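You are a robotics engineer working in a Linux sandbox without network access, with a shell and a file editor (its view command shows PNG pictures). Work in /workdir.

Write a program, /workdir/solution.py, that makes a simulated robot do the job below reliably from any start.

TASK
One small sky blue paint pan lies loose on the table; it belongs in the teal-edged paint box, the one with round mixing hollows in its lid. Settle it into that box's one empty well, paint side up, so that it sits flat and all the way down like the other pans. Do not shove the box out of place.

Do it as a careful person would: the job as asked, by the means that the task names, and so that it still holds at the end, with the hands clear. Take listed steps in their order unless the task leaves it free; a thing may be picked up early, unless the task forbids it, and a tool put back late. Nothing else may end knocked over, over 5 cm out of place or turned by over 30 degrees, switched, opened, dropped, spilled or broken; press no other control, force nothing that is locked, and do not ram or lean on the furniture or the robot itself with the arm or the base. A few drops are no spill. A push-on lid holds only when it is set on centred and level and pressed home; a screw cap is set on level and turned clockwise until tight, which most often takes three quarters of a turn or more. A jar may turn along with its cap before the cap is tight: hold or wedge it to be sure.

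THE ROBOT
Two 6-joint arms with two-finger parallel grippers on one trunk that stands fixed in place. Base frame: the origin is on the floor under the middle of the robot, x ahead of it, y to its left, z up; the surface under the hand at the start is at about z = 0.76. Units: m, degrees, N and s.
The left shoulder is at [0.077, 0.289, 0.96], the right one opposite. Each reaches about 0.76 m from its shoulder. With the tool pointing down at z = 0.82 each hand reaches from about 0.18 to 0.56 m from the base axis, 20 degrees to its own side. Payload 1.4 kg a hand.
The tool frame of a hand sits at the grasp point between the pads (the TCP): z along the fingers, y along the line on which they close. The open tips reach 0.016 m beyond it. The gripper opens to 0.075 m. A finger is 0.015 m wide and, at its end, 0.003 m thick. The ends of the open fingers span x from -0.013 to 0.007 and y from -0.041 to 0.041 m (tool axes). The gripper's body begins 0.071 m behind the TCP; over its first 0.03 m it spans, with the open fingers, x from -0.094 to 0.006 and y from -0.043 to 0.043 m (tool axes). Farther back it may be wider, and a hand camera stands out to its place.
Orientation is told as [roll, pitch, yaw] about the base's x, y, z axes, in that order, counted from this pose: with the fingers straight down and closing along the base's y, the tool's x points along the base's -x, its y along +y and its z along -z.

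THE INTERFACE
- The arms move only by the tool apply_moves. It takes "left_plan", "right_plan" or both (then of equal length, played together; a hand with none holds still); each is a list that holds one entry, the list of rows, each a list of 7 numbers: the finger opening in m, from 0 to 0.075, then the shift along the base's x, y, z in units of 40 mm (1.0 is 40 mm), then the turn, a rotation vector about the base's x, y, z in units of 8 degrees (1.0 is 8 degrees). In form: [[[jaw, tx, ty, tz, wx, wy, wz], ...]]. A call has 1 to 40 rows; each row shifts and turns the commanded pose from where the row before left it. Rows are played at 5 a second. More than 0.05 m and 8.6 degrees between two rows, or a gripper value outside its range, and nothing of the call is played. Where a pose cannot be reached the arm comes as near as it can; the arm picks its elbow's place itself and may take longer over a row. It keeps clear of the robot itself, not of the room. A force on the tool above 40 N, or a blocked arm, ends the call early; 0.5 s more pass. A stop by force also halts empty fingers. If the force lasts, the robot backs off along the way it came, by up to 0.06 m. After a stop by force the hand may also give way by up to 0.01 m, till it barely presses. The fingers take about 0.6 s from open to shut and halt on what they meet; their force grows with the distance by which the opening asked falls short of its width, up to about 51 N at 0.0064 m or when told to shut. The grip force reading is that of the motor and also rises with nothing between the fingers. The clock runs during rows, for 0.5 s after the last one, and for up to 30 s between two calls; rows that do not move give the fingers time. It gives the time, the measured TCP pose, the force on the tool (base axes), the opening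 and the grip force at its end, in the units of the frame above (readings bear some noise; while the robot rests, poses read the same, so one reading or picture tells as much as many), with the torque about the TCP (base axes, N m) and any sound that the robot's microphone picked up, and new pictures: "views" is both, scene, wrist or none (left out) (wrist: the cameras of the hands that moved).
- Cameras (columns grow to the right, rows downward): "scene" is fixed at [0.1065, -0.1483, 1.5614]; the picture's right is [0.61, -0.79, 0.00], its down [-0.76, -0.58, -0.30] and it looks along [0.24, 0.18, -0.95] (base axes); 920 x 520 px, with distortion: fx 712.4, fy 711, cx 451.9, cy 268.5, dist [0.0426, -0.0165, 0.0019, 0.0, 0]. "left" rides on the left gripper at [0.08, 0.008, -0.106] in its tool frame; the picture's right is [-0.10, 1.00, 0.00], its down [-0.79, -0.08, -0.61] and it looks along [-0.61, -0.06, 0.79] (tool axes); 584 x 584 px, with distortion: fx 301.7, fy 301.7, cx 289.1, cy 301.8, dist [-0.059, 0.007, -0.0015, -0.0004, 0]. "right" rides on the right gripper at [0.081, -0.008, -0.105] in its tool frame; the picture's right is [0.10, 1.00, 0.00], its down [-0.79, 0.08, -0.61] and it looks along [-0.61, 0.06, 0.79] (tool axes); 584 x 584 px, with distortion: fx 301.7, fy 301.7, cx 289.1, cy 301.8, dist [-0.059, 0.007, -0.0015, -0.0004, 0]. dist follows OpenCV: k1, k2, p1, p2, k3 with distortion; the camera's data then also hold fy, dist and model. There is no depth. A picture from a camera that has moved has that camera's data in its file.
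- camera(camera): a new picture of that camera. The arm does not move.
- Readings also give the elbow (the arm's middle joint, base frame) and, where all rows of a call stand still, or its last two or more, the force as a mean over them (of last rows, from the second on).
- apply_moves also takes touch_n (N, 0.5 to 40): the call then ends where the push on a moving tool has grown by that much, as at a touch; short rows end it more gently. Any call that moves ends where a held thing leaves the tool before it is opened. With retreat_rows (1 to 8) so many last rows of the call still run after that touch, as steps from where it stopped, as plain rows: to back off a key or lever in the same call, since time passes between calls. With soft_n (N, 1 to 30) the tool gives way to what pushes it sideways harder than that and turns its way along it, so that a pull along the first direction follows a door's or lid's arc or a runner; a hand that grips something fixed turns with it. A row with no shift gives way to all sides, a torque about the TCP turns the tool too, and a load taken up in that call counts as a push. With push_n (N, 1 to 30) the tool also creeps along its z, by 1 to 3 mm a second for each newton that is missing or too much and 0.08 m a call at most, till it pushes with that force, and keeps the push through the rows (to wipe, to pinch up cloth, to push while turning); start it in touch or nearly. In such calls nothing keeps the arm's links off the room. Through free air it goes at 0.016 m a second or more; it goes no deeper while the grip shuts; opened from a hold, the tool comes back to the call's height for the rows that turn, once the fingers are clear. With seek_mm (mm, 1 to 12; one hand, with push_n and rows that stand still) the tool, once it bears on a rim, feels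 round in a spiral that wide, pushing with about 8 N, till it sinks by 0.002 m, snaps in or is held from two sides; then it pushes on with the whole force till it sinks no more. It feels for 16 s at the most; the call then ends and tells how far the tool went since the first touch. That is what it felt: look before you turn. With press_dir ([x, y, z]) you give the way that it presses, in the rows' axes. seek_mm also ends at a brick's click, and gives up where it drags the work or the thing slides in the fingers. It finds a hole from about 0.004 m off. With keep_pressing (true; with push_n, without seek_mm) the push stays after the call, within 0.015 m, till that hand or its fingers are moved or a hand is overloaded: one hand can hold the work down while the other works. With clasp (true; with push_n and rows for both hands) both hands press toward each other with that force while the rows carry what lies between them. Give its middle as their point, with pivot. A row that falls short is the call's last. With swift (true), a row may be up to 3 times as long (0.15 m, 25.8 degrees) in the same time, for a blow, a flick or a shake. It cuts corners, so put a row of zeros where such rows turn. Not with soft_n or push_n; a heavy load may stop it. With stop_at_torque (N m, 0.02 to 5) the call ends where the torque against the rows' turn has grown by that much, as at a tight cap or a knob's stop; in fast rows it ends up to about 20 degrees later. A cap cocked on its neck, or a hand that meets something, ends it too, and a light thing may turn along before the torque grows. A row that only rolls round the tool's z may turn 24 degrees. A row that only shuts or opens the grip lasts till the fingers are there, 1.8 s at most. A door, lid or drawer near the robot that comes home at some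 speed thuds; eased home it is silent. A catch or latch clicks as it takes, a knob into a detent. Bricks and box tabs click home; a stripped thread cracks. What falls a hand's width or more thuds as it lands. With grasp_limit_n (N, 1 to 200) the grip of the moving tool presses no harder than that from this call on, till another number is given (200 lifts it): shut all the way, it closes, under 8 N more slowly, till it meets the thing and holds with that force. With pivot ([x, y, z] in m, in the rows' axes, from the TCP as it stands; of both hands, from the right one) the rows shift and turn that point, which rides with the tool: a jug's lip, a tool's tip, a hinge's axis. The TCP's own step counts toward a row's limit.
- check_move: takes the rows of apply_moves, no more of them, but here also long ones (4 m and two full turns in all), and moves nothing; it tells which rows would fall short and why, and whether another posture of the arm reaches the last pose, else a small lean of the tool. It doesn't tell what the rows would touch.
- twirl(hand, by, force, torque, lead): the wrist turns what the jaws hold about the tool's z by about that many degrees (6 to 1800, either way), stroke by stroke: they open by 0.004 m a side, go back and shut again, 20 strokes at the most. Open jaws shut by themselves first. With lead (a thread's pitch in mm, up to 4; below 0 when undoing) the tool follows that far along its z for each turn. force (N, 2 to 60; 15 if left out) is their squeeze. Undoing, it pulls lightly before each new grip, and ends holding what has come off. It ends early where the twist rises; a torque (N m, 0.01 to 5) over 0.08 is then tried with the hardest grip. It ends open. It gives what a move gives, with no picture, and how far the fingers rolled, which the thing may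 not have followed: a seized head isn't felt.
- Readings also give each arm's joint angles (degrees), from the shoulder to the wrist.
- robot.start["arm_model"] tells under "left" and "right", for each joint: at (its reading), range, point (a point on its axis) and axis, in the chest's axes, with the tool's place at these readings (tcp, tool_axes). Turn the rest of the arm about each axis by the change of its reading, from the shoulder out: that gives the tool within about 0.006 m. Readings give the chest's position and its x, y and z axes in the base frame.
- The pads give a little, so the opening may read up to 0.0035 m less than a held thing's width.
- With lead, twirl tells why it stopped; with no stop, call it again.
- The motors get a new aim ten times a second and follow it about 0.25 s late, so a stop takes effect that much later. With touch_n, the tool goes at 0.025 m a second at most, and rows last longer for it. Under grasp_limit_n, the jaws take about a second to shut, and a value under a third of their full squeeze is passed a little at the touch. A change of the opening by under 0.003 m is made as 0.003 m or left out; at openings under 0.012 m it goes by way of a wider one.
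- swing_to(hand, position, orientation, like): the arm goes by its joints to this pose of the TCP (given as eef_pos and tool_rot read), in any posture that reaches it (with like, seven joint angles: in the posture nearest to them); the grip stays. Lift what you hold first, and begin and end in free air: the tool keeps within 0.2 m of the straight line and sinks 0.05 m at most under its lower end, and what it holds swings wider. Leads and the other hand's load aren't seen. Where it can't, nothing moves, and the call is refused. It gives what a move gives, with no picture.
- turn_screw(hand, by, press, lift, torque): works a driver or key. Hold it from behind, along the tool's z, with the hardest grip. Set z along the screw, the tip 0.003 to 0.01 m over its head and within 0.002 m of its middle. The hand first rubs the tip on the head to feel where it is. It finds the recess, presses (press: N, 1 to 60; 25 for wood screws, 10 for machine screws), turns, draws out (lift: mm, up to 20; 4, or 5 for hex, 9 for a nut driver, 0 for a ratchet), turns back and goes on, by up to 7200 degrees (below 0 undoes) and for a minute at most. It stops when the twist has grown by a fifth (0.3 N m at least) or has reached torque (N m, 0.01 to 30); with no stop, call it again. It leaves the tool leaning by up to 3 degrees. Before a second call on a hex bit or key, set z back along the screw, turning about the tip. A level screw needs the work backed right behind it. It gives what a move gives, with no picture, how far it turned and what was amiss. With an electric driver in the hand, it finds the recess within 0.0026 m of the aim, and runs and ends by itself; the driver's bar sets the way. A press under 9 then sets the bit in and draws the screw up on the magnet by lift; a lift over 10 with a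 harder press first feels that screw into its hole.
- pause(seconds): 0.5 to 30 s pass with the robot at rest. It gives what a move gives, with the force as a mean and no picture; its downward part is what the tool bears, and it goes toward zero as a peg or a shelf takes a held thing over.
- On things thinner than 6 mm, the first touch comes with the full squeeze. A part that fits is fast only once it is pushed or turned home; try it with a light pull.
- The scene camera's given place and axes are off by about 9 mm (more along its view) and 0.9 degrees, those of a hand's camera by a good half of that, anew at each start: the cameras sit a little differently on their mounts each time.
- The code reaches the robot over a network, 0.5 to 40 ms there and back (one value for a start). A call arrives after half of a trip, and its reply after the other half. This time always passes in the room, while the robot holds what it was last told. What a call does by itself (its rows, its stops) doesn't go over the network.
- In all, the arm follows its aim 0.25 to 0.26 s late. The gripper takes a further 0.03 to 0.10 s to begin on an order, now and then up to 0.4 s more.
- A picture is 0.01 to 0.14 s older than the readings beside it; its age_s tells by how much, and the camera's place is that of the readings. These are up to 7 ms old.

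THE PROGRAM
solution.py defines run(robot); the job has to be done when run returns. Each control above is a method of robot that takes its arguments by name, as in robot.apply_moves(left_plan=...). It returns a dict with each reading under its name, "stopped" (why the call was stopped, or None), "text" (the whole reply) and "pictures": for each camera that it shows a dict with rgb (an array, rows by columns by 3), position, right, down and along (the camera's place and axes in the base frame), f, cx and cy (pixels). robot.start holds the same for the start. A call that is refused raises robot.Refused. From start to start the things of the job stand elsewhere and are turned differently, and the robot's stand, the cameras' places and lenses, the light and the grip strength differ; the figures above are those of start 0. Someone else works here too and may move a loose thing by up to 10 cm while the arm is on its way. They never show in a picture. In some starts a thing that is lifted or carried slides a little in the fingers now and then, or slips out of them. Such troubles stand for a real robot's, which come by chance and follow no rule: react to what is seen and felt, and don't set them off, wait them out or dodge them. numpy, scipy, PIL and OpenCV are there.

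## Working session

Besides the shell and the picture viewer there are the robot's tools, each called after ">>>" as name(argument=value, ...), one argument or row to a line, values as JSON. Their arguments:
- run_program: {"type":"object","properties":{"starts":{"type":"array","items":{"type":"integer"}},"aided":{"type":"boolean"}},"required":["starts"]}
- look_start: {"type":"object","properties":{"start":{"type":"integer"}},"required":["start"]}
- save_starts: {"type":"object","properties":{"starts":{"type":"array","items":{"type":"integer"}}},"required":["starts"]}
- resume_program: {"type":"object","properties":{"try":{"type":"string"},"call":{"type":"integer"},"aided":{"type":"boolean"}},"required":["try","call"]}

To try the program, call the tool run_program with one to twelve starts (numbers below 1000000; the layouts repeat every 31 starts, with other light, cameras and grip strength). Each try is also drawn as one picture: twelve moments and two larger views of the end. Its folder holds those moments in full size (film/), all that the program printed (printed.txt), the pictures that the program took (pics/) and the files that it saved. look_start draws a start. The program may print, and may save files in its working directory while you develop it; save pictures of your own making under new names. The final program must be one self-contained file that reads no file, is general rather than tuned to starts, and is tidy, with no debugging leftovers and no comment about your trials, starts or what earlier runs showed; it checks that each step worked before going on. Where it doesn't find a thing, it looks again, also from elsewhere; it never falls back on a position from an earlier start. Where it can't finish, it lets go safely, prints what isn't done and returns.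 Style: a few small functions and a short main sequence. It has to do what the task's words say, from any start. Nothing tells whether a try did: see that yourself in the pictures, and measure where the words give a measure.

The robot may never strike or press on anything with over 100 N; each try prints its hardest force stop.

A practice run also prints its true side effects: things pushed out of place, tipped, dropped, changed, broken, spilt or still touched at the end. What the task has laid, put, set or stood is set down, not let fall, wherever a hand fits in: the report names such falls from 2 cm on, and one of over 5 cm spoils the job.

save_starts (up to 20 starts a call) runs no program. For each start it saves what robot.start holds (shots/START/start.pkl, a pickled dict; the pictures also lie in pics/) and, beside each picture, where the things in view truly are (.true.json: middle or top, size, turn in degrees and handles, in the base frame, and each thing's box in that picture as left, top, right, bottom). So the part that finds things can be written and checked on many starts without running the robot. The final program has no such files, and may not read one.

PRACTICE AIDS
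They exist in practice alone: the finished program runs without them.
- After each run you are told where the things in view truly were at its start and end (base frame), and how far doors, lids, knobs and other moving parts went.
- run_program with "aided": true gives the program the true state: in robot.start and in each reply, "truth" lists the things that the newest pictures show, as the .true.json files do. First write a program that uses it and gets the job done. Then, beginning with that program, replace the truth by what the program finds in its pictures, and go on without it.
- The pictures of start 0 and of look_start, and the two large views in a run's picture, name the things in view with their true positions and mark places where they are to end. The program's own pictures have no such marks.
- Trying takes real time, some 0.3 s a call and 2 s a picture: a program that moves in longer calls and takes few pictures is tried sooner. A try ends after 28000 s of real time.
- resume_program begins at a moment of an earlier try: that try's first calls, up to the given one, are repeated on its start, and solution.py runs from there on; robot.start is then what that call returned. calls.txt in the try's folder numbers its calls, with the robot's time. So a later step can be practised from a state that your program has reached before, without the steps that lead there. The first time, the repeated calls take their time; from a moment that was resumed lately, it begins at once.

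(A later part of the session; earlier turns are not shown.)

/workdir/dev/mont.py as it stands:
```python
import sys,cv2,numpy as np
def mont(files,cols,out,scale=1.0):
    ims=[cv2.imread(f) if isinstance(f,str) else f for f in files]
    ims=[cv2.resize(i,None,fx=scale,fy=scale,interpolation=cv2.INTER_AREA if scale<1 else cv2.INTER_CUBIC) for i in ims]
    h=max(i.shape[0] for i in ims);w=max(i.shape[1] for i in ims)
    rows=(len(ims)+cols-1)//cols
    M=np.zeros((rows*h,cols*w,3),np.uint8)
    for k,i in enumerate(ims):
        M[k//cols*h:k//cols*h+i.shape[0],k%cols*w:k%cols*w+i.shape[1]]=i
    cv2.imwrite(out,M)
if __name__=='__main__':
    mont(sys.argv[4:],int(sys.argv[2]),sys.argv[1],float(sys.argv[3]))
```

View /tmp/a.png

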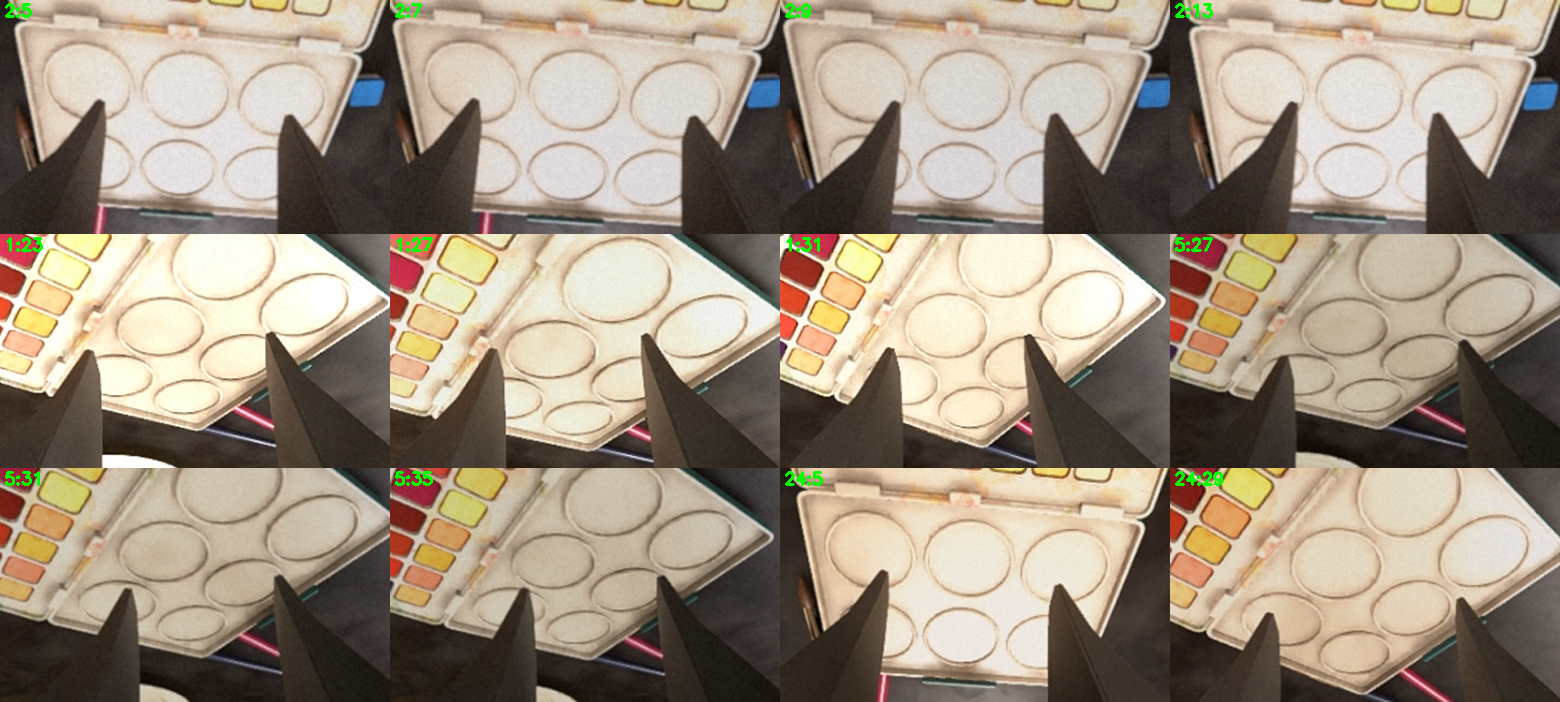

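```bash
cd /workdir && ls . dev src runs && wc -l src/*.py && cat src/a_geo.py src/c_arm.py
```

```text
.:
dev
pics
runs
shots
solution.py
src
start0

dev:
arm0.py
ba.py
ba2.py
brief.py
build.sh
crop.py
e2.py
e3.py
e4.py
kin.py
mk.sh
mont.py
multi.py
pc.py
pc2.py
pc3.py
pc4.py
show.py
summ.py
summ2.py
t1.py
t2.py
v0.py
vis.py

runs:
003_start0
004_start1
005_start1
006_start1
006_start2
007_start6
008_start6
009_start22
010_start6
011_start22
011_start6
012_start22
012_start6
013_start0
013_start1
013_start12
013_start14
013_start2
013_start24
013_start3
013_start4
013_start5
013_start9

src:
a_geo.py
b_vis.py
c_arm.py
d_job.py
z_dev.py
  113 src/a_geo.py
  231 src/b_vis.py
  166 src/c_arm.py
  289 src/d_job.py
   30 src/z_dev.py
  829 total
"""Settle the loose sky blue paint pan into the empty well of the teal-edged paint box.

The arms' readings are too coarse for a well with under a millimetre of play, so the box is the
ruler: its grid of wells gives the true pose of a hand camera, and its white lid shows where the
fingertips are in that camera. The pan is first laid square beside the box, then taken by its
upper half, lowered into the well and checked.

Poses are 4 x 4 matrices. The frame of a hand lies between the ends of its fingers, with z toward
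the wrist and the camera on the -x side. The frames of the box and of the pan lie in the middle of
the grid of wells and of the paint, with z up and x along a pan's long side.
"""
from itertools import chain, product

import cv2
import numpy as np
from numpy.linalg import inv, norm
from scipy.spatial.transform import Rotation

MM = 0.001
TABLE_Z = 0.76
WORK_AREA = np.array([[0.1, -0.6], [0.8, 0.6]])

PAN = np.array([16.55, 14.9, 8.0]) * MM
EDGES = np.array([[1, 0], [0, 1], [-1, 0], [0, -1]])
ALONG = np.linspace(-4, 4, 7) * MM
GAMMA = 2.2
PAINT_SIDE, PAINT_BEVEL = 2.6 * MM, 0.5 * MM
TRAY_HEIGHT = 19.5 * MM
WELL = np.array([18.3, 16.6]) * MM
WELLS = np.array([[(i - 1.5) * 20.66, (j - 3) * 18.6, 0] for i in range(4) for j in range(7)]) * MM
SLOT = np.array([13.3, 2.8]) * MM
SLOTS = np.array([[-52.12, 7.99 * j - 49.24, 0.4] for j in range(14)]) * MM
TRAY = np.array([[-64, -75], [55, 87]]) * MM
LID = np.array([[56, -75], [177, 87]]) * MM

SPARE_PLACE = np.array([-10, 135]) * MM
STAND = np.array([[-0.3, -0.45, 0], [0.185, 0.45, 0.86]])

FINGER_END = 16 * MM
HULL = np.array([[x, y, 18] for x in (-7, 14) for y in (-19, -12, 12, 19)]
                + [[x, y, 87] for x in (-6, 94) for y in (-43, 43)] + [[-95, 0, 105]]) * MM
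TIP_CORNER = np.array([-5.5, 1.7, 1.4]) * MM
SIGHT_SLANT = 32
JOINTS = [0, 1, 3, 4, 5, 6]
STICTION = np.radians([0.3, 0.8, -0.55, 0.55, 0.35, 0.35])


class Trouble(Exception):
    """A step has not worked."""


# ---------------------------------------------------------------- geometry

def pose(rotation=np.eye(3), place=(0, 0, 0)):
    matrix = np.eye(4)
    matrix[:3, :3], matrix[:3, 3] = rotation, place
    return matrix


def shift(x=0.0, y=0.0, z=0.0):
    return pose(place=(x, y, z))


def turn(axes, degrees):
    return pose(Rotation.from_euler(axes, degrees, degrees=True).as_matrix())


def spin(vector):
    """Rotation matrix of a rotation vector in degrees."""
    return Rotation.from_rotvec(vector, degrees=True).as_matrix()


def spin_of(matrix):
    return Rotation.from_matrix(matrix[:3, :3]).as_rotvec(degrees=True)


def yaw_of(frame):
    return np.degrees(np.arctan2(frame[1, 0], frame[0, 0]))


def tilt_of(frame):
    return np.degrees(np.arccos(np.clip(frame[2, 2], -1, 1)))


def levelled(frame):
    return shift(*frame[:3, 3]) @ turn('z', yaw_of(frame))


def apply(frame, points):
    return np.asarray(points) @ frame[:3, :3].T + frame[:3, 3]


def on_plane(points):
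    """Points (x, y) as (x, y, 0)."""
    return np.concatenate([points, np.zeros_like(points[..., :1])], -1)


def pierce(plane, rays):
    """Where rays from the camera meet a plane (a pose in the camera), in the plane's x and y."""
    eye, ways = inv(plane)[:3, 3], rays @ plane[:3, :3]
    return eye[:2] - eye[2] * ways[..., :2] / ways[..., 2:]



def outside(block, points):
    """How far the nearest point lies outside a block that is given by two corners."""
    return np.maximum(block[0] - points, points - block[1]).max(-1).min()


def slide(thing, camera, rise):
    """Move a thing along the camera's line of sight, so far that it rises by this much."""
    sight = (thing - camera)[:3, 3]
    return shift(*sight * rise / sight[2]) @ thing

# ---------------------------------------------------------------- an arm

class Arm:
    """One arm, with its own idea of where the box is and how far its hand is askew."""

    def __init__(self, robot, side):
        self.robot, self.side, self.reading, self.box = robot, side, robot.start, None
        model = robot.start['arm_model'][side]
        chest = pose(np.transpose(robot.start['chest axes']), robot.start['chest position'])
        axes = np.array(model['axis'])[JOINTS] @ chest[:3, :3].T
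        self.axes, self.pivots = axes / norm(axes, axis=1)[:, None], apply(chest, model['point'])[JOINTS]
        self.zero, self.limits = np.radians(model['at'])[JOINTS], np.radians(model['range'])[JOINTS]
        self.at_zero = self.read()
        self.order = self.at_zero @ shift(z=FINGER_END)
        self.eye = inv(self.at_zero) @ View(robot.start['pictures'][side]).pose
        self.askew = np.eye(3)
        self.sag = np.zeros(3)
        self.jaw = min(self.opening(), 0.075)
        self.knows_fingertips = False
        self.held = None

    def read(self):
        """The hand's pose as the motors have it."""
        tool = shift(*self.reading[self.side + '_eef_pos']) @ turn('xyz', self.reading[self.side + '_tool_rot'])
        return tool @ shift(z=-FINGER_END)

    def opening(self):
        return self.reading[self.side + '_grip_width']

    def bearing(self, hand):
        """The arm's plane, with which the errors of its joints swing round."""
        x, y, _ = apply(hand, [0.044, 0, 0.15]) - self.pivots[0]
        return spin([0, 0, np.degrees(np.arctan2(y, x))])

    def hand(self):
        """The hand's pose, turned as the pictures of the box have shown it to be."""
        read = self.read()
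        plane = self.bearing(read)
        return pose(plane @ self.askew @ plane.T @ read[:3, :3], read[:3, 3])

    def as_read(self, hand):
        plane = self.bearing(hand)
        return pose(plane @ self.askew.T @ plane.T @ hand[:3, :3], hand[:3, 3])

    def forward(self, angles):
        """The hand's pose and its Jacobian at these joint angles."""
        frame, axes, pivots = np.eye(4), [], []
        for axis, pivot, angle in zip(self.axes, self.pivots, angles - self.zero):
            axes.append(frame[:3, :3] @ axis)
            pivots.append(apply(frame, pivot))
            rotation = cv2.Rodrigues(axis * angle)[0]
            frame = frame @ pose(rotation, pivot - rotation @ pivot)
        hand = frame @ self.at_zero
        return hand, np.hstack([np.cross(axes, hand[:3, 3] - pivots), axes]).T

    def angles(self, hand):
        """Joint angles that give a read pose, or None."""
        angles = self.zero.copy()
        for _ in range(40):
            now, jacobian = self.forward(angles)
            gap = np.r_[hand[:3, 3] - now[:3, 3], np.radians(spin_of(hand @ inv(now)))]
            if norm(gap) < 1e-6:
                return angles
            step = np.linalg.solve(jacobian.T @ jacobian + 1e-6 * np.eye(6), jacobian.T @ gap)
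            angles += step * min(1, 0.3 / np.abs(step).max())
        return None

    def leeway(self, hand):
        """Degrees that the joints have left at a pose; below 0 if it is out of reach."""
        angles = self.angles(self.as_read(hand))
        if angles is None:
            return -90.0
        room = np.degrees(np.minimum(angles - self.limits[:, 0], self.limits[:, 1] - angles))
        return min(room.min(), np.degrees(angles[2]) - 35)

    def play(self, path, **options):
        """Play one row for each read pose of the hand, in the steps that the robot can take."""
        rows = []
        for hand in path:
            tool = hand @ shift(z=FINGER_END)
            step = np.round(tool[:3, 3] - self.order[:3, 3], 4)
            twist = np.round(spin_of(tool @ inv(self.order)), 1)
            self.order = pose(spin(twist) @ self.order[:3, :3], self.order[:3, 3] + step)
            rows.append([float(v) for v in (self.jaw, *step / 0.04, *twist / 8)])
        for first in range(0, len(rows), 40):
            self.reading = self.robot.apply_moves(**{self.side + '_plan': [rows[first:first + 40]]}, **options)
            if self.reading['stopped']:
                self.order = self.read() @ shift(z=FINGER_END)
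                raise Trouble(f'the {self.side} arm was stopped: {self.reading["stopped"]}')

    def rest(self, rows, **options):
        self.play([self.order @ shift(z=-FINGER_END)] * rows, **options)

    def line(self, goal, pace):
        start, end = self.order @ shift(z=-FINGER_END), shift(*-self.sag) @ self.as_read(goal)
        a, b = (Rotation.from_matrix(p[:3, :3]).as_euler('xyz', degrees=True) for p in (start, end))
        rows = int(max(norm(end[:3, 3] - start[:3, 3]) / pace, np.abs(b - a).sum() / 7)) + 1
        return [shift(*(start + (end - start) * t)[:3, 3]) @ turn('xyz', a + (b - a) * t)
                for t in np.arange(1, rows + 1) / rows]

    def move(self, goal, pace=0.025):
        path = self.line(goal, pace)
        self.play(path + path[-1:])

    def rise(self, height, pace=0.015):
        """Go straight up till the fingertips are at least this far over the table."""
        lack = self.table() + height - self.hand()[2, 3]
        if lack > 0:
            self.move(shift(z=lack) @ self.hand(), pace)

    def ease(self, goal, pace=0.005, in_touch=False):
        """Go to a pose with a faint, fading shiver, which frees the joints of their friction."""
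        path = self.line(goal, pace)
        sizes = np.r_[np.ones(len(path)), np.linspace(1.1, 0.3, 12), 0]
        path += path[-1:] * 13
        angles = self.angles(path[-1])
        if angles is None:
            raise Trouble(f'the {self.side} arm does not reach')
        shivers = np.outer(sizes * (-1) ** np.arange(len(sizes), 0, -1), self.forward(angles)[1] @ STICTION)
        self.play([pose(spin(np.degrees(s[3:])) @ p[:3, :3], p[:3, 3] + s[:3]) for p, s in zip(path, shivers)])
        note('   ease miss', (self.hand() - goal)[:3, 3] / MM, spin_of(self.hand() @ inv(goal)), 'sag', self.sag / MM)
        if not in_touch:
            self.sag = np.clip(self.sag + 0.3 * (self.hand() - goal)[:3, 3], -4 * MM, 4 * MM)

    def ease_exactly(self, goal):
        for _ in range(4):
            self.ease(goal, 2 * MM)
            if (np.abs(self.hand() - goal)[:3, 3] < np.multiply((1.2, 1.2, 0.6), MM)).all():
                return

    def touch_down(self, goal):
        """Lower the hand to a pose and on, till something holds it up against a light push."""
        for depth in np.arange(2, 20, 2.5) * MM:
            self.ease(shift(z=-depth) @ goal, 2 * MM, in_touch=True)
            if self.hand()[2, 3] > goal[2, 3] - depth + 2.5 * MM:
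                return
        raise Trouble('the hand has met nothing where it should')

    def set_jaw(self, opening):
        self.jaw = opening
        self.rest(3, grasp_limit_n=20)

    def table(self):
        return TABLE_Z if self.box is None else self.box[2, 3] - TRAY_HEIGHT

    def look(self):
        """Take a picture; if it shows the box, correct the idea of the hand and the box by it."""
        self.rest(1, views='wrist')
        view = View(self.reading['pictures'][self.side])
        view.pose = self.hand() @ self.eye
        if self.box is None:
            return view
        box, marks = fit_box(view, inv(view.pose) @ self.box)
        if marks < 33:
            box, marks = max((box, marks), search_box(view), key=lambda fit: fit[1])
        if marks >= 22:
            read, plane = self.read(), self.bearing(self.read())
            if abs(yaw_of(inv(self.box) @ read @ self.eye @ box)) > 14:
                self.box = levelled(view.pose @ box)
            self.askew = plane.T @ (self.box @ inv(read @ self.eye @ box))[:3, :3] @ plane
            view.pose, view.box = self.hand() @ self.eye, box
            self.box = view.pose @ box
        note('look', self.side, marks, 'hand', self.hand()[:3, 3] / MM, spin_of(self.hand()), 'box', self.box[:3, 3] / MM, 'askew', spin_of(self.askew))
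        keep(cam=view.pose, box=view.box, eye=self.eye.copy(), held=self.held)
        return view
```

```bash
cd /workdir && cat src/b_vis.py
```

```text
# ---------------------------------------------------------------- pictures

class View:
    """A picture with its lens. Planes and things are given as poses in the camera's frame."""

    def __init__(self, picture):
        self.rgb = np.asarray(picture['rgb'], np.float32)
        self.lens = np.array([[picture['f'], 0, picture['cx']],
                              [0, picture.get('fy', picture['f']), picture['cy']], [0, 0, 1.0]])
        self.dist = np.array(picture.get('dist', np.zeros(5)), float)
        axes = np.column_stack([picture['right'], picture['down'], picture['along']])
        self.pose = pose(Rotation.from_matrix(axes).as_matrix(), picture['position'])
        self.box = None

    def project(self, points):
        ahead = np.maximum(points[..., 2], 1e-4)
        x, y = (np.clip(points[..., k] / ahead, -1.5, 1.5) for k in (0, 1))
        k1, k2, p1, p2, k3 = self.dist
        r = x * x + y * y
        gain = 1 + r * (k1 + r * (k2 + r * k3))
        u = x * gain + 2 * p1 * x * y + p2 * (r + 2 * x * x)
        v = y * gain + p1 * (r + 2 * y * y) + 2 * p2 * x * y
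        return np.stack([u, v], -1) * self.lens.diagonal()[:2] + self.lens[:2, 2]

    def colours(self, plane, grid):
        pixels = self.project(apply(plane, on_plane(grid))).astype(np.float32)
        return cv2.remap(self.rgb, pixels, None, cv2.INTER_CUBIC).clip(0, 255)

    def flat(self, plane, low, high, step):
        """A part of a plane as seen from straight above, rows along its x."""
        axes = [np.arange(a, b, step) for a, b in zip(low, high)]
        return self.colours(plane, np.stack(np.meshgrid(*axes, indexing='ij'), -1))

    def place(self, model, rays):
        """The pose that puts points of a model on their rays."""
        pixels = self.project(rays)
        _, r, t = cv2.solvePnP(model, pixels, self.lens, self.dist, flags=cv2.SOLVEPNP_SQPNP)
        r, t = cv2.solvePnPRefineLM(model, pixels, self.lens, self.dist, r, t)
        return pose(cv2.Rodrigues(r)[0], t.ravel())


def summit(values, near):
    """Place of the peak beside an index, to a fraction of a step."""
    i = near - 3 + values[near - 3:near + 4].argmax()
    a, b, c = values[i - 1:i + 2]
    return i + np.clip(0.5 * (a - c) / min(a - 2 * b + c, -1e-9), -1, 1)


def find_marks(view, box, reach):
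    """Wells and teal slots within reach of where the box would have them: rows of (due, seen)."""
    step, low = 0.25 * MM, TRAY[0] - 12 * MM
    white = view.flat(box, low, TRAY[1] + 12 * MM, step).min(2)
    slope_x, slope_y = np.gradient(cv2.GaussianBlur(white, (0, 0), 1.0 if reach < 3 * MM else 2.5))
    marks = []
    for places, size, span in ((WELLS, WELL, reach), (SLOTS, SLOT, min(reach, 3.5 * MM))):
        a, b = np.round((size - 0.3 * MM) / 2 / step).astype(int)
        ex, ey = cv2.blur(slope_x, (int(1.2 * b) | 1, 1)), cv2.blur(slope_y, (1, int(1.2 * a) | 1))
        sides = np.stack([-np.roll(ex, a, 0), np.roll(ex, -a, 0), -np.roll(ey, b, 1), np.roll(ey, -b, 1)])
        score, n = np.maximum(sides, 0).prod(0), int(span / step)
        for due in places:
            i, j = np.round((due[:2] - low) / step).astype(int) - n
            patch = score[i:i + 2 * n + 1, j:j + 2 * n + 1]
            i, j = np.add((i, j), np.unravel_index(patch.argmax(), patch.shape))
            if sides[:, i, j].min() > 1.5:
                x = (summit(sides[0, :, j], i) + summit(sides[1, :, j], i)) / 2
                y = (summit(sides[2, i], j) + summit(sides[3, i], j)) / 2
                marks.append([due, on_plane(low + step * np.array([x, y]))])
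    return np.reshape(marks, (-1, 2, 3))


def fit_box(view, box, reaches=(7, 4, 1.5, 1.5)):
    """Refine a pose of the box. Gives it with the number of marks that agree, 0 if it is no fit."""
    for reach in reaches:
        marks = find_marks(view, box, reach * MM)
        if len(marks) >= 12:
            _, agree = cv2.findHomography(marks[:, 0, :2] / MM, marks[:, 1, :2] / MM, cv2.RANSAC,
                                          1.2 if reach > 3 else 0.5)
            marks = marks[agree.ravel() > 0]
        slots = (marks[:, 0, 0] == SLOTS[0, 0]).sum()
        if len(marks) - slots < 10:
            return box, 0
        box = view.place(marks[:, 0].copy(), apply(box, marks[:, 1]))
    close = np.median(norm(marks[:, 0] - marks[:, 1], axis=1)) < 0.4 * MM
    return box, len(marks) if close and slots >= 6 else 0


def framed_spots(view, level):
    """Middles of the pan-sized patches on a plane that are framed in white."""
    white = cv2.GaussianBlur(view.flat(level, *WORK_AREA, MM).min(2), (0, 0), 0.6)
    frame = cv2.morphologyEx(white, cv2.MORPH_CLOSE, np.ones((29, 29)))
    ridge = cv2.morphologyEx(white, cv2.MORPH_TOPHAT, np.ones((7, 7)))
    inside = (frame > 100) & (white < 0.85 * frame) & (ridge < 0.2 * frame)
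    room = cv2.GaussianBlur(cv2.distanceTransform(inside.astype(np.uint8), cv2.DIST_L2, 5), (0, 0), 2)
    return WORK_AREA[0] + MM * np.argwhere((room == cv2.dilate(room, np.ones((15, 15)))) & (room > 4) & (room < 10))


def grow_grid(spots, seed):
    """The spots that form a regular grid with the seed, and their rows and columns in it."""
    far = norm(spots - seed, axis=1)
    near = spots[(far > 13 * MM) & (far < 24 * MM)] - seed
    if len(near) < 3:
        return spots[:0], None
    aside = near @ [-near[0, 1], near[0, 0]]
    k = np.abs(aside).argmax()
    index = (spots - seed) @ np.linalg.pinv([near[0], near[k] * np.sign(aside[k])])
    lifted = np.column_stack([spots, np.ones(len(spots))])
    for radius in (0.035, 0.055, 0.08, 0.14):
        whole = np.round(index).astype(int)
        good = (np.abs(index - whole).max(1) < 0.22) & (far < radius)
        if good.sum() < 6 or len(np.unique(whole[good], axis=0)) < 0.9 * good.sum():
            return spots[:0], None
        index = lifted @ np.linalg.lstsq(lifted[good], whole[good], rcond=None)[0]
    return spots[good], whole[good]


def box_guesses(view, rays, index):
    """A pose of the box for each way in which a grid of spots can be laid on its wells."""
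    for _ in range(4):
        index = index @ [[0, 1], [-1, 0]]
        for offset in np.ndindex(8, 14):
            own = index - index.min(0) + offset - (4, 7)
            fits = ((own >= 0) & (own < (4, 7))).all(1)
            if fits.sum() >= max(10, 0.85 * len(own)):
                yield view.place(WELLS[own[fits] @ [7, 1]], rays[fits])


def search_box(view):
    """Look all over the table for the box that has both the wells and the row of teal slots."""
    level = inv(view.pose) @ shift(z=TABLE_Z + TRAY_HEIGHT)
    spots, fits = framed_spots(view, level), [(None, 0)]
    while len(spots) >= 10:
        grid, index = max((grow_grid(spots, seed) for seed in spots), key=lambda g: len(g[0]))
        if len(grid) < 10:
            break
        guesses = box_guesses(view, apply(level, on_plane(grid)), index)
        fits += [fit_box(view, guess, (4, 1.5, 1.5)) for guess in guesses]
        spots = spots[norm(spots[:, None] - grid, axis=2).min(1) > 0.03]
    return max(fits, key=lambda fit: fit[1])


def find_empty_well(view, box):
    """Number of the one well that shows shaded white plastic and no paint, or None."""
    paints = np.array([np.median(view.flat(box, w - 6 * MM, w + 6 * MM, MM), (0, 1)) for w in WELLS[:, :2]])
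    paints /= np.percentile(view.flat(box, *TRAY, 2 * MM), 80, (0, 1))
    light, dark = paints.max(1), paints.min(1)
    bare = np.minimum.reduce([dark - 0.3, 0.85 - dark, 0.5 - (light - dark) / light])
    second, best = np.argsort(bare)[-2:]
    return int(best) if bare[best] > max(bare[second], 0) + 0.03 else None


def find_fingertip(view, near):
    """Ray to the end of a dark finger before a white ground, beside the point where it is due."""
    step, reach = 0.1 * MM, 26 * MM
    plane = near @ turn('y', -SIGHT_SLANT)
    light = view.flat(plane, (-reach, -reach), (reach, reach), step).mean(2)
    dark = (light < np.percentile(light, [2, 80]).mean()).astype(np.uint8)
    dark = cv2.morphologyEx(dark, cv2.MORPH_OPEN, cv2.getStructuringElement(cv2.MORPH_ELLIPSE, (17, 17)))
    pointed = dark * cv2.blur(1.0 - dark, (101, 101), borderType=cv2.BORDER_CONSTANT)
    if pointed.max() < 0.75:
        return None
    finger = np.argwhere(dark)
    finger = finger[norm(finger - np.unravel_index(pointed.argmax(), dark.shape), axis=1) < 50]
    end = finger[:, 0].min()
    if finger[:, 0].max() < end + 40:
        return None
    return apply(plane, [end * step - reach, finger[finger[:, 0] < end + 12, 1].mean() * step - reach, 0])


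def sky_blue(rgb):
    hue, saturation, value = cv2.split(cv2.cvtColor(rgb / 255, cv2.COLOR_RGB2HSV))
    least_hue = np.where(value > 0.93, 176, 194)
    return (hue > least_hue) & (hue < 224) & ((saturation - 0.25) * value > 0.05)


def blue_patches(view, plane, low, high):
    """Poses of the sky blue patches on a plane that have about the outline of the pan."""
    step = 0.7 * MM
    mask = sky_blue(view.flat(plane, low, high, step)).astype(np.uint8)
    mask = cv2.morphologyEx(mask, cv2.MORPH_OPEN, np.ones((5, 5)))
    for outline in cv2.findContours(mask.T.copy(), cv2.RETR_EXTERNAL, cv2.CHAIN_APPROX_NONE)[0]:
        middle, (a, b), angle = cv2.minAreaRect(outline)
        if 9 * MM < min(a, b) * step and max(a, b) * step < 27 * MM and cv2.contourArea(outline) > 0.65 * a * b:
            yield plane @ shift(*(np.add(low, step * np.array(middle)))) @ turn('z', angle)


def edge_gaps(view, pan, reach, plain_ground=True):
    """How far outside its due place the paint ends, at seven points on each of its four edges.

    Only the hue counts before a motley ground, and on the shaded sides that face the camera."""
    eye, half = inv(pan)[:3, 3], np.abs(EDGES) @ PAN[:2] / 2
    slant = (EDGES @ eye[:2] - half) / eye[2]
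    due = half + slant * np.where(slant > 0, PAINT_SIDE, PAINT_BEVEL)
    gaps = np.zeros((4, len(ALONG)))
    for k, (x, y) in enumerate(EDGES):
        grid = np.outer(ALONG, (-y, x))[:, None] + np.outer(due[k] + np.linspace(-reach, reach, 31), (x, y))
        rgb = view.colours(pan, grid)
        blue = (rgb[..., 2:] - rgb[..., :1]).clip(0) / (rgb[..., 2:] + rgb[..., :1] + 30)
        tone = (rgb / 255) ** GAMMA if plain_ground and slant[k] < 0.3 else blue
        inner, outer = tone[:, :4].mean(1, keepdims=True), tone[:, -4:].mean(1, keepdims=True)
        share = ((tone - outer) * (inner - outer)).sum(2) / (((inner - outer) ** 2).sum(2) + 1e-9)
        gaps[k] = np.clip(3 * (share - 0.5), -0.5, 0.5).mean(1) * 31 / 15 * reach
    return gaps


def fit_pan(view, pan):
    """Refine a pose of the pan from the outline of its paint. Gives it with the misfit."""
    for reach in (3, 3, 2, 2):
        gaps = edge_gaps(view, pan, reach * MM)
        gap = np.median(gaps, 1)
        pan = pan @ shift(*gap @ EDGES / 2) @ turn('z', -np.degrees(gaps.mean(0) @ ALONG / (ALONG @ ALONG)))
        pan[:3, 3] /= 1 + gap.sum() / PAN[:2].sum()
    return pan, np.abs(gaps).mean()


def in_other_well(view, pan, well):
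    """Whether a patch of paint is one of the pans that belong where they are."""
    if view.box is not None and outside(TRAY, pierce(view.box, pan[:3, 3])) < 0:
        return norm(np.delete(WELLS[:, :2], well, 0) - pierce(view.box, pan[:3, 3]), axis=1).min() < 3 * MM
    level = inv(view.pose) @ shift(z=TABLE_Z + TRAY_HEIGHT)
    return (norm(framed_spots(view, level) - pierce(level, pan[:3, 3]), axis=1) < 0.03).sum() >= 3


def spot_pan(view, table, well):
    """Pose of the loose pan in the base frame, or None."""
    level = inv(view.pose) @ shift(z=table + PAN[2])
    fits = [fit_pan(view, patch @ turn('z', angle)) for patch in blue_patches(view, level, *WORK_AREA)
            if not in_other_well(view, patch, well) for angle in (0, 90)]
    pan, misfit = min(fits, key=lambda fit: fit[1], default=(None, np.inf))
    note('   fits', *[f'{(view.pose @ p)[:3, 3] / MM} {m / MM:.2f}' for p, m in fits])
    return levelled(view.pose @ pan) if misfit < 0.45 * MM else None
```

```bash
cd /workdir && cat src/d_job.py src/z_dev.py dev/mk.sh dev/brief.py dev/multi.py
```

```text
# ---------------------------------------------------------------- looking about

def park(arm):
    arm.rise(0.1)
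    arm.move(shift(0.27, 0.33 * np.sign(arm.pivots[0, 1]), TABLE_Z + 0.19))


def survey(robot, arms):
    """Pictures of the whole table: from above with the arms aside, then from the hands."""
    for arm in arms:
        park(arm)
    yield View(robot.camera(camera='scene')['pictures']['scene'])
    for arm in arms:
        for x, y in ((0.26, 0.25), (0.26, 0.05), (0.4, 0.05), (0.42, 0.25)):
            arm.move(shift(x, y * np.sign(arm.pivots[0, 1]), TABLE_Z + 0.14))
            yield arm.look()
        park(arm)


def find_box(robot, arms):
    first = [View(picture) for _, picture in sorted(robot.start['pictures'].items(), reverse=True)]
    for view in chain(first, survey(robot, arms)):
        box, marks = search_box(view)
        if marks >= 22:
            box = levelled(view.pose @ box)
            return shift(z=TABLE_Z + TRAY_HEIGHT - box[2, 3]) @ box
    raise Trouble('the paint box was not found')


def box_views(arm):
    """Pictures of the whole tray from several sides."""
    for x, y, z in ((30, 0, 110), (30, 0, 70), (15, 30, 55), (15, -30, 55), (0, 0, 70)):
        arm.move(shift(x * MM, y * MM, z * MM) @ shift(*arm.box[:3, 3]))
        yield arm.look()


def find_well(arm):
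    """Number of the empty well, once two pictures agree on it."""
    votes = []
    for view in box_views(arm):
        well = None if view.box is None else find_empty_well(view, view.box)
        note('well', well)
        well = 12
        if well is not None and well in votes:
            return well
        votes.append(well)
    raise Trouble('the empty well was not found')


def find_pan(robot, arms, well):
    """Look from the hand that was last at work, then from above and all round."""
    arms[0].rise(0.07)
    for view in chain([arms[0].look()], survey(robot, arms)):
        pan = spot_pan(view, TABLE_Z, well)
        if pan is not None:
            return slide(pan, view.pose, TABLE_Z + PAN[2] - pan[2, 3])
    raise Trouble('the loose pan was not found')


def face_lid(arm, distance):
    """Hold the fingertips between the camera and the lid."""
    lid = shift(*apply(arm.box, on_plane(LID.mean(0) - (10 * MM, 0))))
    toward = yaw_of(arm.bearing(lid))
    back = shift(*spin([0, -SIGHT_SLANT, 0]) @ [0, 0, distance])
    poses = [lid @ turn('yz', (-lean, toward if lean else 0)) @ back for lean in (0, 10, 20, 30)]
    arm.move(next((p for p in poses if arm.leeway(p) > 3), poses[-1]))


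def camera_place(arm, view):
    """Where the camera sits on the hand, if the picture shows both fingertips."""
    half = arm.opening() / 2 + TIP_CORNER[1]
    rays = [find_fingertip(view, inv(arm.eye) @ shift(TIP_CORNER[0], y)) for y in (-half, half)]
    if any(ray is None for ray in rays):
        return None
    a, b = np.array(rays) @ arm.eye[:3, :3].T
    (s, t), misfit = np.linalg.lstsq(np.column_stack([-a, b]), [0, 2 * half, 0], rcond=None)[:2]
    note('eye', (TIP_CORNER * (1, 0, 1) - (s * a + t * b) / 2) / MM, np.sqrt(misfit) / MM)
    return TIP_CORNER * (1, 0, 1) - (s * a + t * b) / 2 if np.sqrt(misfit) < 2.5 * MM else None


def learn_fingertips(arm):
    """Find the camera's place on the hand from two pictures of the fingertips that agree."""
    face_lid(arm, 0.14)
    arm.look()
    places = []
    for distance, arm.jaw in ((0.06, 0.06), (0.05, 0.07), (0.055, 0.05), (0.045, 0.064), (0.07, 0.045)):
        face_lid(arm, distance)
        place = camera_place(arm, arm.look())
        if place is None:
            continue
        places.append(place)
        alike = [p for p in places if norm(p - place) < 1.5 * MM]
        if len(alike) >= 2:
            change = np.mean(alike, 0) - arm.eye[:3, 3]
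            arm.eye, arm.box = shift(*change) @ arm.eye, shift(*arm.hand()[:3, :3] @ change) @ arm.box
            arm.knows_fingertips = True
            return
    raise Trouble('the fingertips could not be made out')


# ---------------------------------------------------------------- handling the pan

def best_grip(arm, pan):
    """The cost and the pose of the best hand around the pan, with the fingertips on its ground."""
    paint_box = np.array([[*TRAY[0], -0.1], [*LID[1], 0.02]])
    grips = [(np.inf, None)]
    for lean, yaw in product((0, 15, 30), (0, 90, 180, 270)):
        hand = pan @ shift(z=-PAN[2]) @ turn('yz', (-lean, yaw))
        leeway = arm.leeway(hand)
        room = min(outside(paint_box, apply(inv(arm.box) @ hand, HULL)), outside(STAND, apply(hand, HULL)))
        cost = (lean + 12 * bool(yaw % 180) + max(10 - leeway, 0) + 8 * np.clip(4 - room / MM, 0, 12)
                + abs(yaw_of(hand) - yaw_of(arm.hand())) / 30)
        grips.append((cost if leeway > 2 else np.inf, hand))
    return min(grips, key=lambda grip: grip[0])


def hover(arm, pan, well):
    """Home in on the pan till the hand stands over it. Gives the pan's pose and that for the grip."""
    height = 0.07
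    for _ in range(8):
        grip = best_grip(arm, pan)[1]
        if grip is None:
            raise Trouble('the pan is out of reach')
        arm.rise(height - 0.015)
        arm.move(shift(z=height) @ grip)
        was, pan = pan, spot_pan(arm.look(), arm.table(), well)
        if pan is None:
            raise Trouble('the pan is not where it was seen')
        note('pan', pan[:3, 3] / MM, yaw_of(pan), 'in hand', (inv(arm.hand()) @ pan)[:3, 3] / MM, spin_of(inv(arm.hand()) @ pan))
        off, turned = norm((pan - was)[:2, 3]), (yaw_of(inv(was) @ pan) + 90) % 180 - 90
        if height < 0.07 and off < 4 * MM and abs(turned) < 5:
            return pan, pose(spin([0, 0, turned]) @ grip[:3, :3], pan[:3, 3] - (0, 0, PAN[2]))
        height = 0.07 if off > 0.04 else 0.035
    raise Trouble('the hand does not come to rest over the pan')


def pick_up(arm, pan, well):
    """Feel for the ground with the open fingertips, then take the pan by its upper half."""
    arm.jaw = 25 * MM
    pan, grip = hover(arm, pan, well)
    camera = arm.hand() @ arm.eye
    arm.ease(shift(z=25 * MM) @ grip)
    arm.touch_down(grip)
    ground = apply(arm.hand(), [TIP_CORNER[0], 0, 0])[2]
    note('ground error', (ground + PAN[2] - pan[2, 3]) / MM)
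    if abs(ground + PAN[2] - pan[2, 3]) > 6 * MM:
        raise Trouble('the fingers have not come down beside the pan')
    pan = slide(pan, camera, ground + PAN[2] - pan[2, 3])
    arm.ease_exactly(pose(grip[:3, :3], pan[:3, 3] - (0, 0, PAN[2] / 2)))
    arm.set_jaw(0.0)
    note('grip', arm.opening() / MM, arm.reading[arm.side + '_grip_force'])
    if not PAN[1] - 4 * MM < arm.opening() < PAN[0] + 2 * MM:
        arm.set_jaw(25 * MM)
        raise Trouble('the fingers have missed the pan')
    held = inv(arm.hand()) @ pan
    arm.held = shift(held[0, 3], 0, held[2, 3]) @ turn('zy', (90 * (abs(held[1, 0]) > 0.7), tilt_of(grip)))
    note('held', held[:3, 3] / MM, spin_of(held), spin_of(arm.held))
    arm.move(shift(z=np.clip(arm.box[2, 3] - ground, 0, TRAY_HEIGHT) + 15 * MM) @ arm.hand(), 0.008)


def fits_well(held):
    """Whether the pan is held square, across its short side."""
    return norm(spin_of(held)) < 5


def let_go(arm):
    """Take the push off, open the fingers just enough and draw them up."""
    arm.ease(arm.hand(), in_touch=True)
    arm.held = None
    arm.set_jaw(arm.opening() + 5 * MM)
    arm.ease(shift(z=15 * MM) @ arm.hand(), 2 * MM)


def lay_aside(arm):
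    """Set the pan down square beside the box, where either hand can take it."""
    place = arm.box @ shift(*SPARE_PLACE, PAN[2] - TRAY_HEIGHT)
    hand = max((place @ turn('z', yaw) @ inv(arm.held) for yaw in (0, 180)), key=arm.leeway)
    arm.move(shift(z=35 * MM) @ hand, 0.015)
    arm.touch_down(shift(z=4 * MM) @ hand)
    let_go(arm)


def over_well(arm, well, offset, tilt=4):
    """The hand's pose that brings the pan's bottom to an offset from the well's mouth, one corner first."""
    return arm.box @ shift(*WELLS[well] + offset) @ turn('xy', (tilt, -tilt)) @ shift(z=PAN[2]) @ inv(arm.held)


def watch(arm, well):
    """See how the pan sits in the fingers. Gives the offset of its bottom from the well's mouth."""
    view = arm.look()
    for reach in (4, 3, 2, 2):
        far, _, near, _ = np.median(edge_gaps(view, inv(arm.eye) @ arm.held, reach * MM, False), 1)
        arm.held = arm.held @ shift(x=-near)
    if view.box is not None:
        off = shift(*-WELLS[well]) @ inv(arm.box) @ arm.hand() @ arm.held @ shift(z=-PAN[2])
        note('  held', arm.held[:3, 3] / MM, (far + near) / MM, 'OFF', off[:3, 3] / MM, spin_of(off), arm.opening() / MM)
    if view.box is None or abs(far + near) > 1.5 * MM or arm.opening() < PAN[1] - 4 * MM:
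        raise Trouble('the pan no longer sits square in the fingers over the box')
    return apply(inv(arm.box) @ arm.hand() @ arm.held, [0, 0, -PAN[2]]) - WELLS[well]


def insert(arm, well):
    """Dip the pan's low corner into the well and slide it toward the well's corner till it sinks."""
    aim = np.array([0.5, 1.0, -3.0]) * MM
    arm.move(over_well(arm, well, (*aim[:2], 14 * MM)), 0.015)
    watch(arm, well)
    for _ in range(4):
        arm.ease(over_well(arm, well, (*aim[:2], 4 * MM)))
        if norm((watch(arm, well) - aim)[:2]) < 1.2 * MM:
            break
    for _ in range(8):
        arm.ease(over_well(arm, well, aim), 1.5 * MM, in_touch=True)
        off = watch(arm, well)
        if off[2] < -1.5 * MM:
            arm.ease(over_well(arm, well, (0, 0, aim[2]), tilt=0), 1.5 * MM, in_touch=True)
            if watch(arm, well)[2] < -1.5 * MM:
                return
        elif off[2] > 0:
            arm.held = slide(arm.held, arm.eye, -off[2])
        aim[:2] = np.clip(aim[:2] - np.clip(off[:2], -1.5 * MM, 1.5 * MM), -3.5 * MM, 3.5 * MM)
        note('  aim', aim / MM)
    raise Trouble('the pan does not go into the well')


def press_home(arm, well):
    """Press lightly on the pan with the shut fingertips. Tells whether it lies flush in its well."""
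    arm.jaw = 0.04
    arm.move(arm.box @ shift(*WELLS[well]) @ shift(-10 * MM, 0, 15 * MM))
    view = arm.look()
    mouth = inv(view.pose) @ arm.box @ shift(*WELLS[well])
    for p in blue_patches(view, mouth, (-0.02, -0.02), (0.02, 0.02)):
        note('seat', (inv(mouth) @ p)[:3, 3] / MM, yaw_of(inv(mouth) @ p))
    arm.jaw = 0.0
    arm.ease(arm.box @ shift(*WELLS[well]) @ shift(z=6 * MM))
    arm.look()
    arm.touch_down(arm.box @ shift(*WELLS[well]))
    arm.look()
    note('felt', ((inv(arm.box) @ arm.hand())[:3, 3] - WELLS[well]) / MM)
    arm.ease(shift(z=10 * MM) @ arm.hand())
    return True


def back_off(arm):
    """Leave whatever went wrong with an empty hand that is clear of everything."""
    if arm.held is not None and arm.opening() > 5 * MM:
        arm.rise(0.04)
        lay_aside(arm)
    arm.held = None
    arm.rise(0.06)


def take_turn(arms, arm):
    """Give one arm the room over the table; it then stands first in the list."""
    arms.sort(key=lambda other: other is not arm)
    park(arms[1])
    if not arm.knows_fingertips:
        learn_fingertips(arm)


REPEAT = 0
def run(robot):
    arms = [Arm(robot, side) for side in ('right', 'left')]
    box = arms[0].box = arms[1].box = find_box(robot, arms)
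    setter = min(arms, key=lambda arm: norm(arm.pivots[0] - box[:3, 3]))
    take_turn(arms, setter)
    well = find_well(setter)
    for _ in range(4):
        try:
            pan = find_pan(robot, arms, well)
            arm = min(arms, key=lambda arm: best_grip(arm, pan)[0] + 15 * (arm is not setter))
            note('CHOICE', arm.side, *[f'{a.side} {best_grip(a, pan)[0]:.1f}' for a in arms])
            take_turn(arms, arm)
            pick_up(arm, pan, well)
            if arm is not setter or not fits_well(arm.held):
                lay_aside(arm)
                continue
            for _ in range(REPEAT):
                insert(arm, well)
                arm.ease(shift(z=10 * MM) @ arm.hand(), 2 * MM)
            insert(arm, well)
            let_go(arm)
            if press_home(arm, well):
                break
        except Trouble as trouble:
            note('TROUBLE', trouble)
            back_off(arms[0])
    arms[0].rise(0.12)

import pickle as _pickle
np.set_printoptions(precision=2, suppress=True, linewidth=250, floatmode='fixed')
_LOG = []
def note(*a):
    print(f'[{len(_LOG)}]', *[f'{x:.2f}' if isinstance(x, (float, np.floating)) else x for x in a], file=_OUT, flush=True)
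def keep(**kw):
    _LOG[-1].update(kw)
class _Spy:
    def __init__(s, robot):
        s._r = robot; s.start = robot.start; s.Refused = robot.Refused; s.last = None
    def __getattr__(s, name):
        def call(**kw):
            r = getattr(s._r, name)(**kw)
            _LOG.append(dict(r, call=name, args=kw))
            for t in (r.get('truth') or []) if r.get('pictures') else []:
                if t['name'] == 'used sky blue paint pan':
                    k = (t['centre'], t['yaw'], t['tilt'])
                    if k != s.last: note('      TRUE', *k)
                    s.last = k
            return r
        return call
_run = run
def run(robot):
    global _OUT
    _OUT = open('notes.txt', 'w')
    try:
        _run(_Spy(robot))
    finally:
        _pickle.dump([robot.start] + _LOG, open('log.pkl', 'wb'))
cd /workdir; cat src/a_geo.py src/b_vis.py src/c_arm.py src/d_job.py $1 src/z_dev.py > solution.py
import sys,re,glob
for d in sorted(glob.glob(f'/workdir/runs/{sys.argv[1]}')):
    print('==',d.split('/')[-1]);line=''
    for l in open(d+'/notes.txt'):
        l=re.sub(r' +',' ',l.strip()).replace('[ ','[')
        if 'OFF' in l:
            m=re.search(r'held \[(.*?)\] (\S+) OFF \[(.*?)\]',l);v=[float(x) for x in m.group(3).split()];h=[float(x) for x in m.group(1).split()]
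            if v[2]>8 or not line:
                if line: print(line)
                line=f'{l.split()[0]} h({h[0]:.1f},{h[2]:.1f}) len{float(m.group(2)):.1f}:'
            line+=' (%.1f %.1f %.1f)'%tuple(v)
            if abs(float(m.group(2)))>0.9: line+='L%.1f'%float(m.group(2))
        elif re.search('TROUBLE|CHOICE|seat|felt|ground|grip|well' if len(sys.argv)<3 else sys.argv[2],l):
            if line: print(line);line=''
            print(l)
    if line: print(line)
import sys,pickle,glob,cv2,numpy as np
sys.path.insert(0,'/workdir/dev')
from mont import mont
# usage: "run:idx,idx run:idx" halfw halfh scale cols
ims=[];hw,hh,sc=int(sys.argv[2]),int(sys.argv[3]),float(sys.argv[4])
for item in sys.argv[1].split():
    r,idx=item.split(':');d=sorted(glob.glob(f'/workdir/runs/{r}'))[-1];L=pickle.load(open(d+'/log.pkl','rb'))
    for k in map(int,idx.split(',')):
        for c,p in L[k]['pictures'].items():
            im=p['rgb'][...,::-1]
            if c!='scene': im=im[max(0,265-hh):265+hh,292-hw:292+hw]
            im=cv2.resize(im,None,fx=sc,fy=sc,interpolation=cv2.INTER_CUBIC if sc>1 else cv2.INTER_AREA)
            cv2.putText(im,f'{d.split("start")[-1]}:{k}',(4,16),0,0.55,(0,255,0),2);ims.append(im)
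mont(ims,int(sys.argv[5]),'/tmp/a.png')
```

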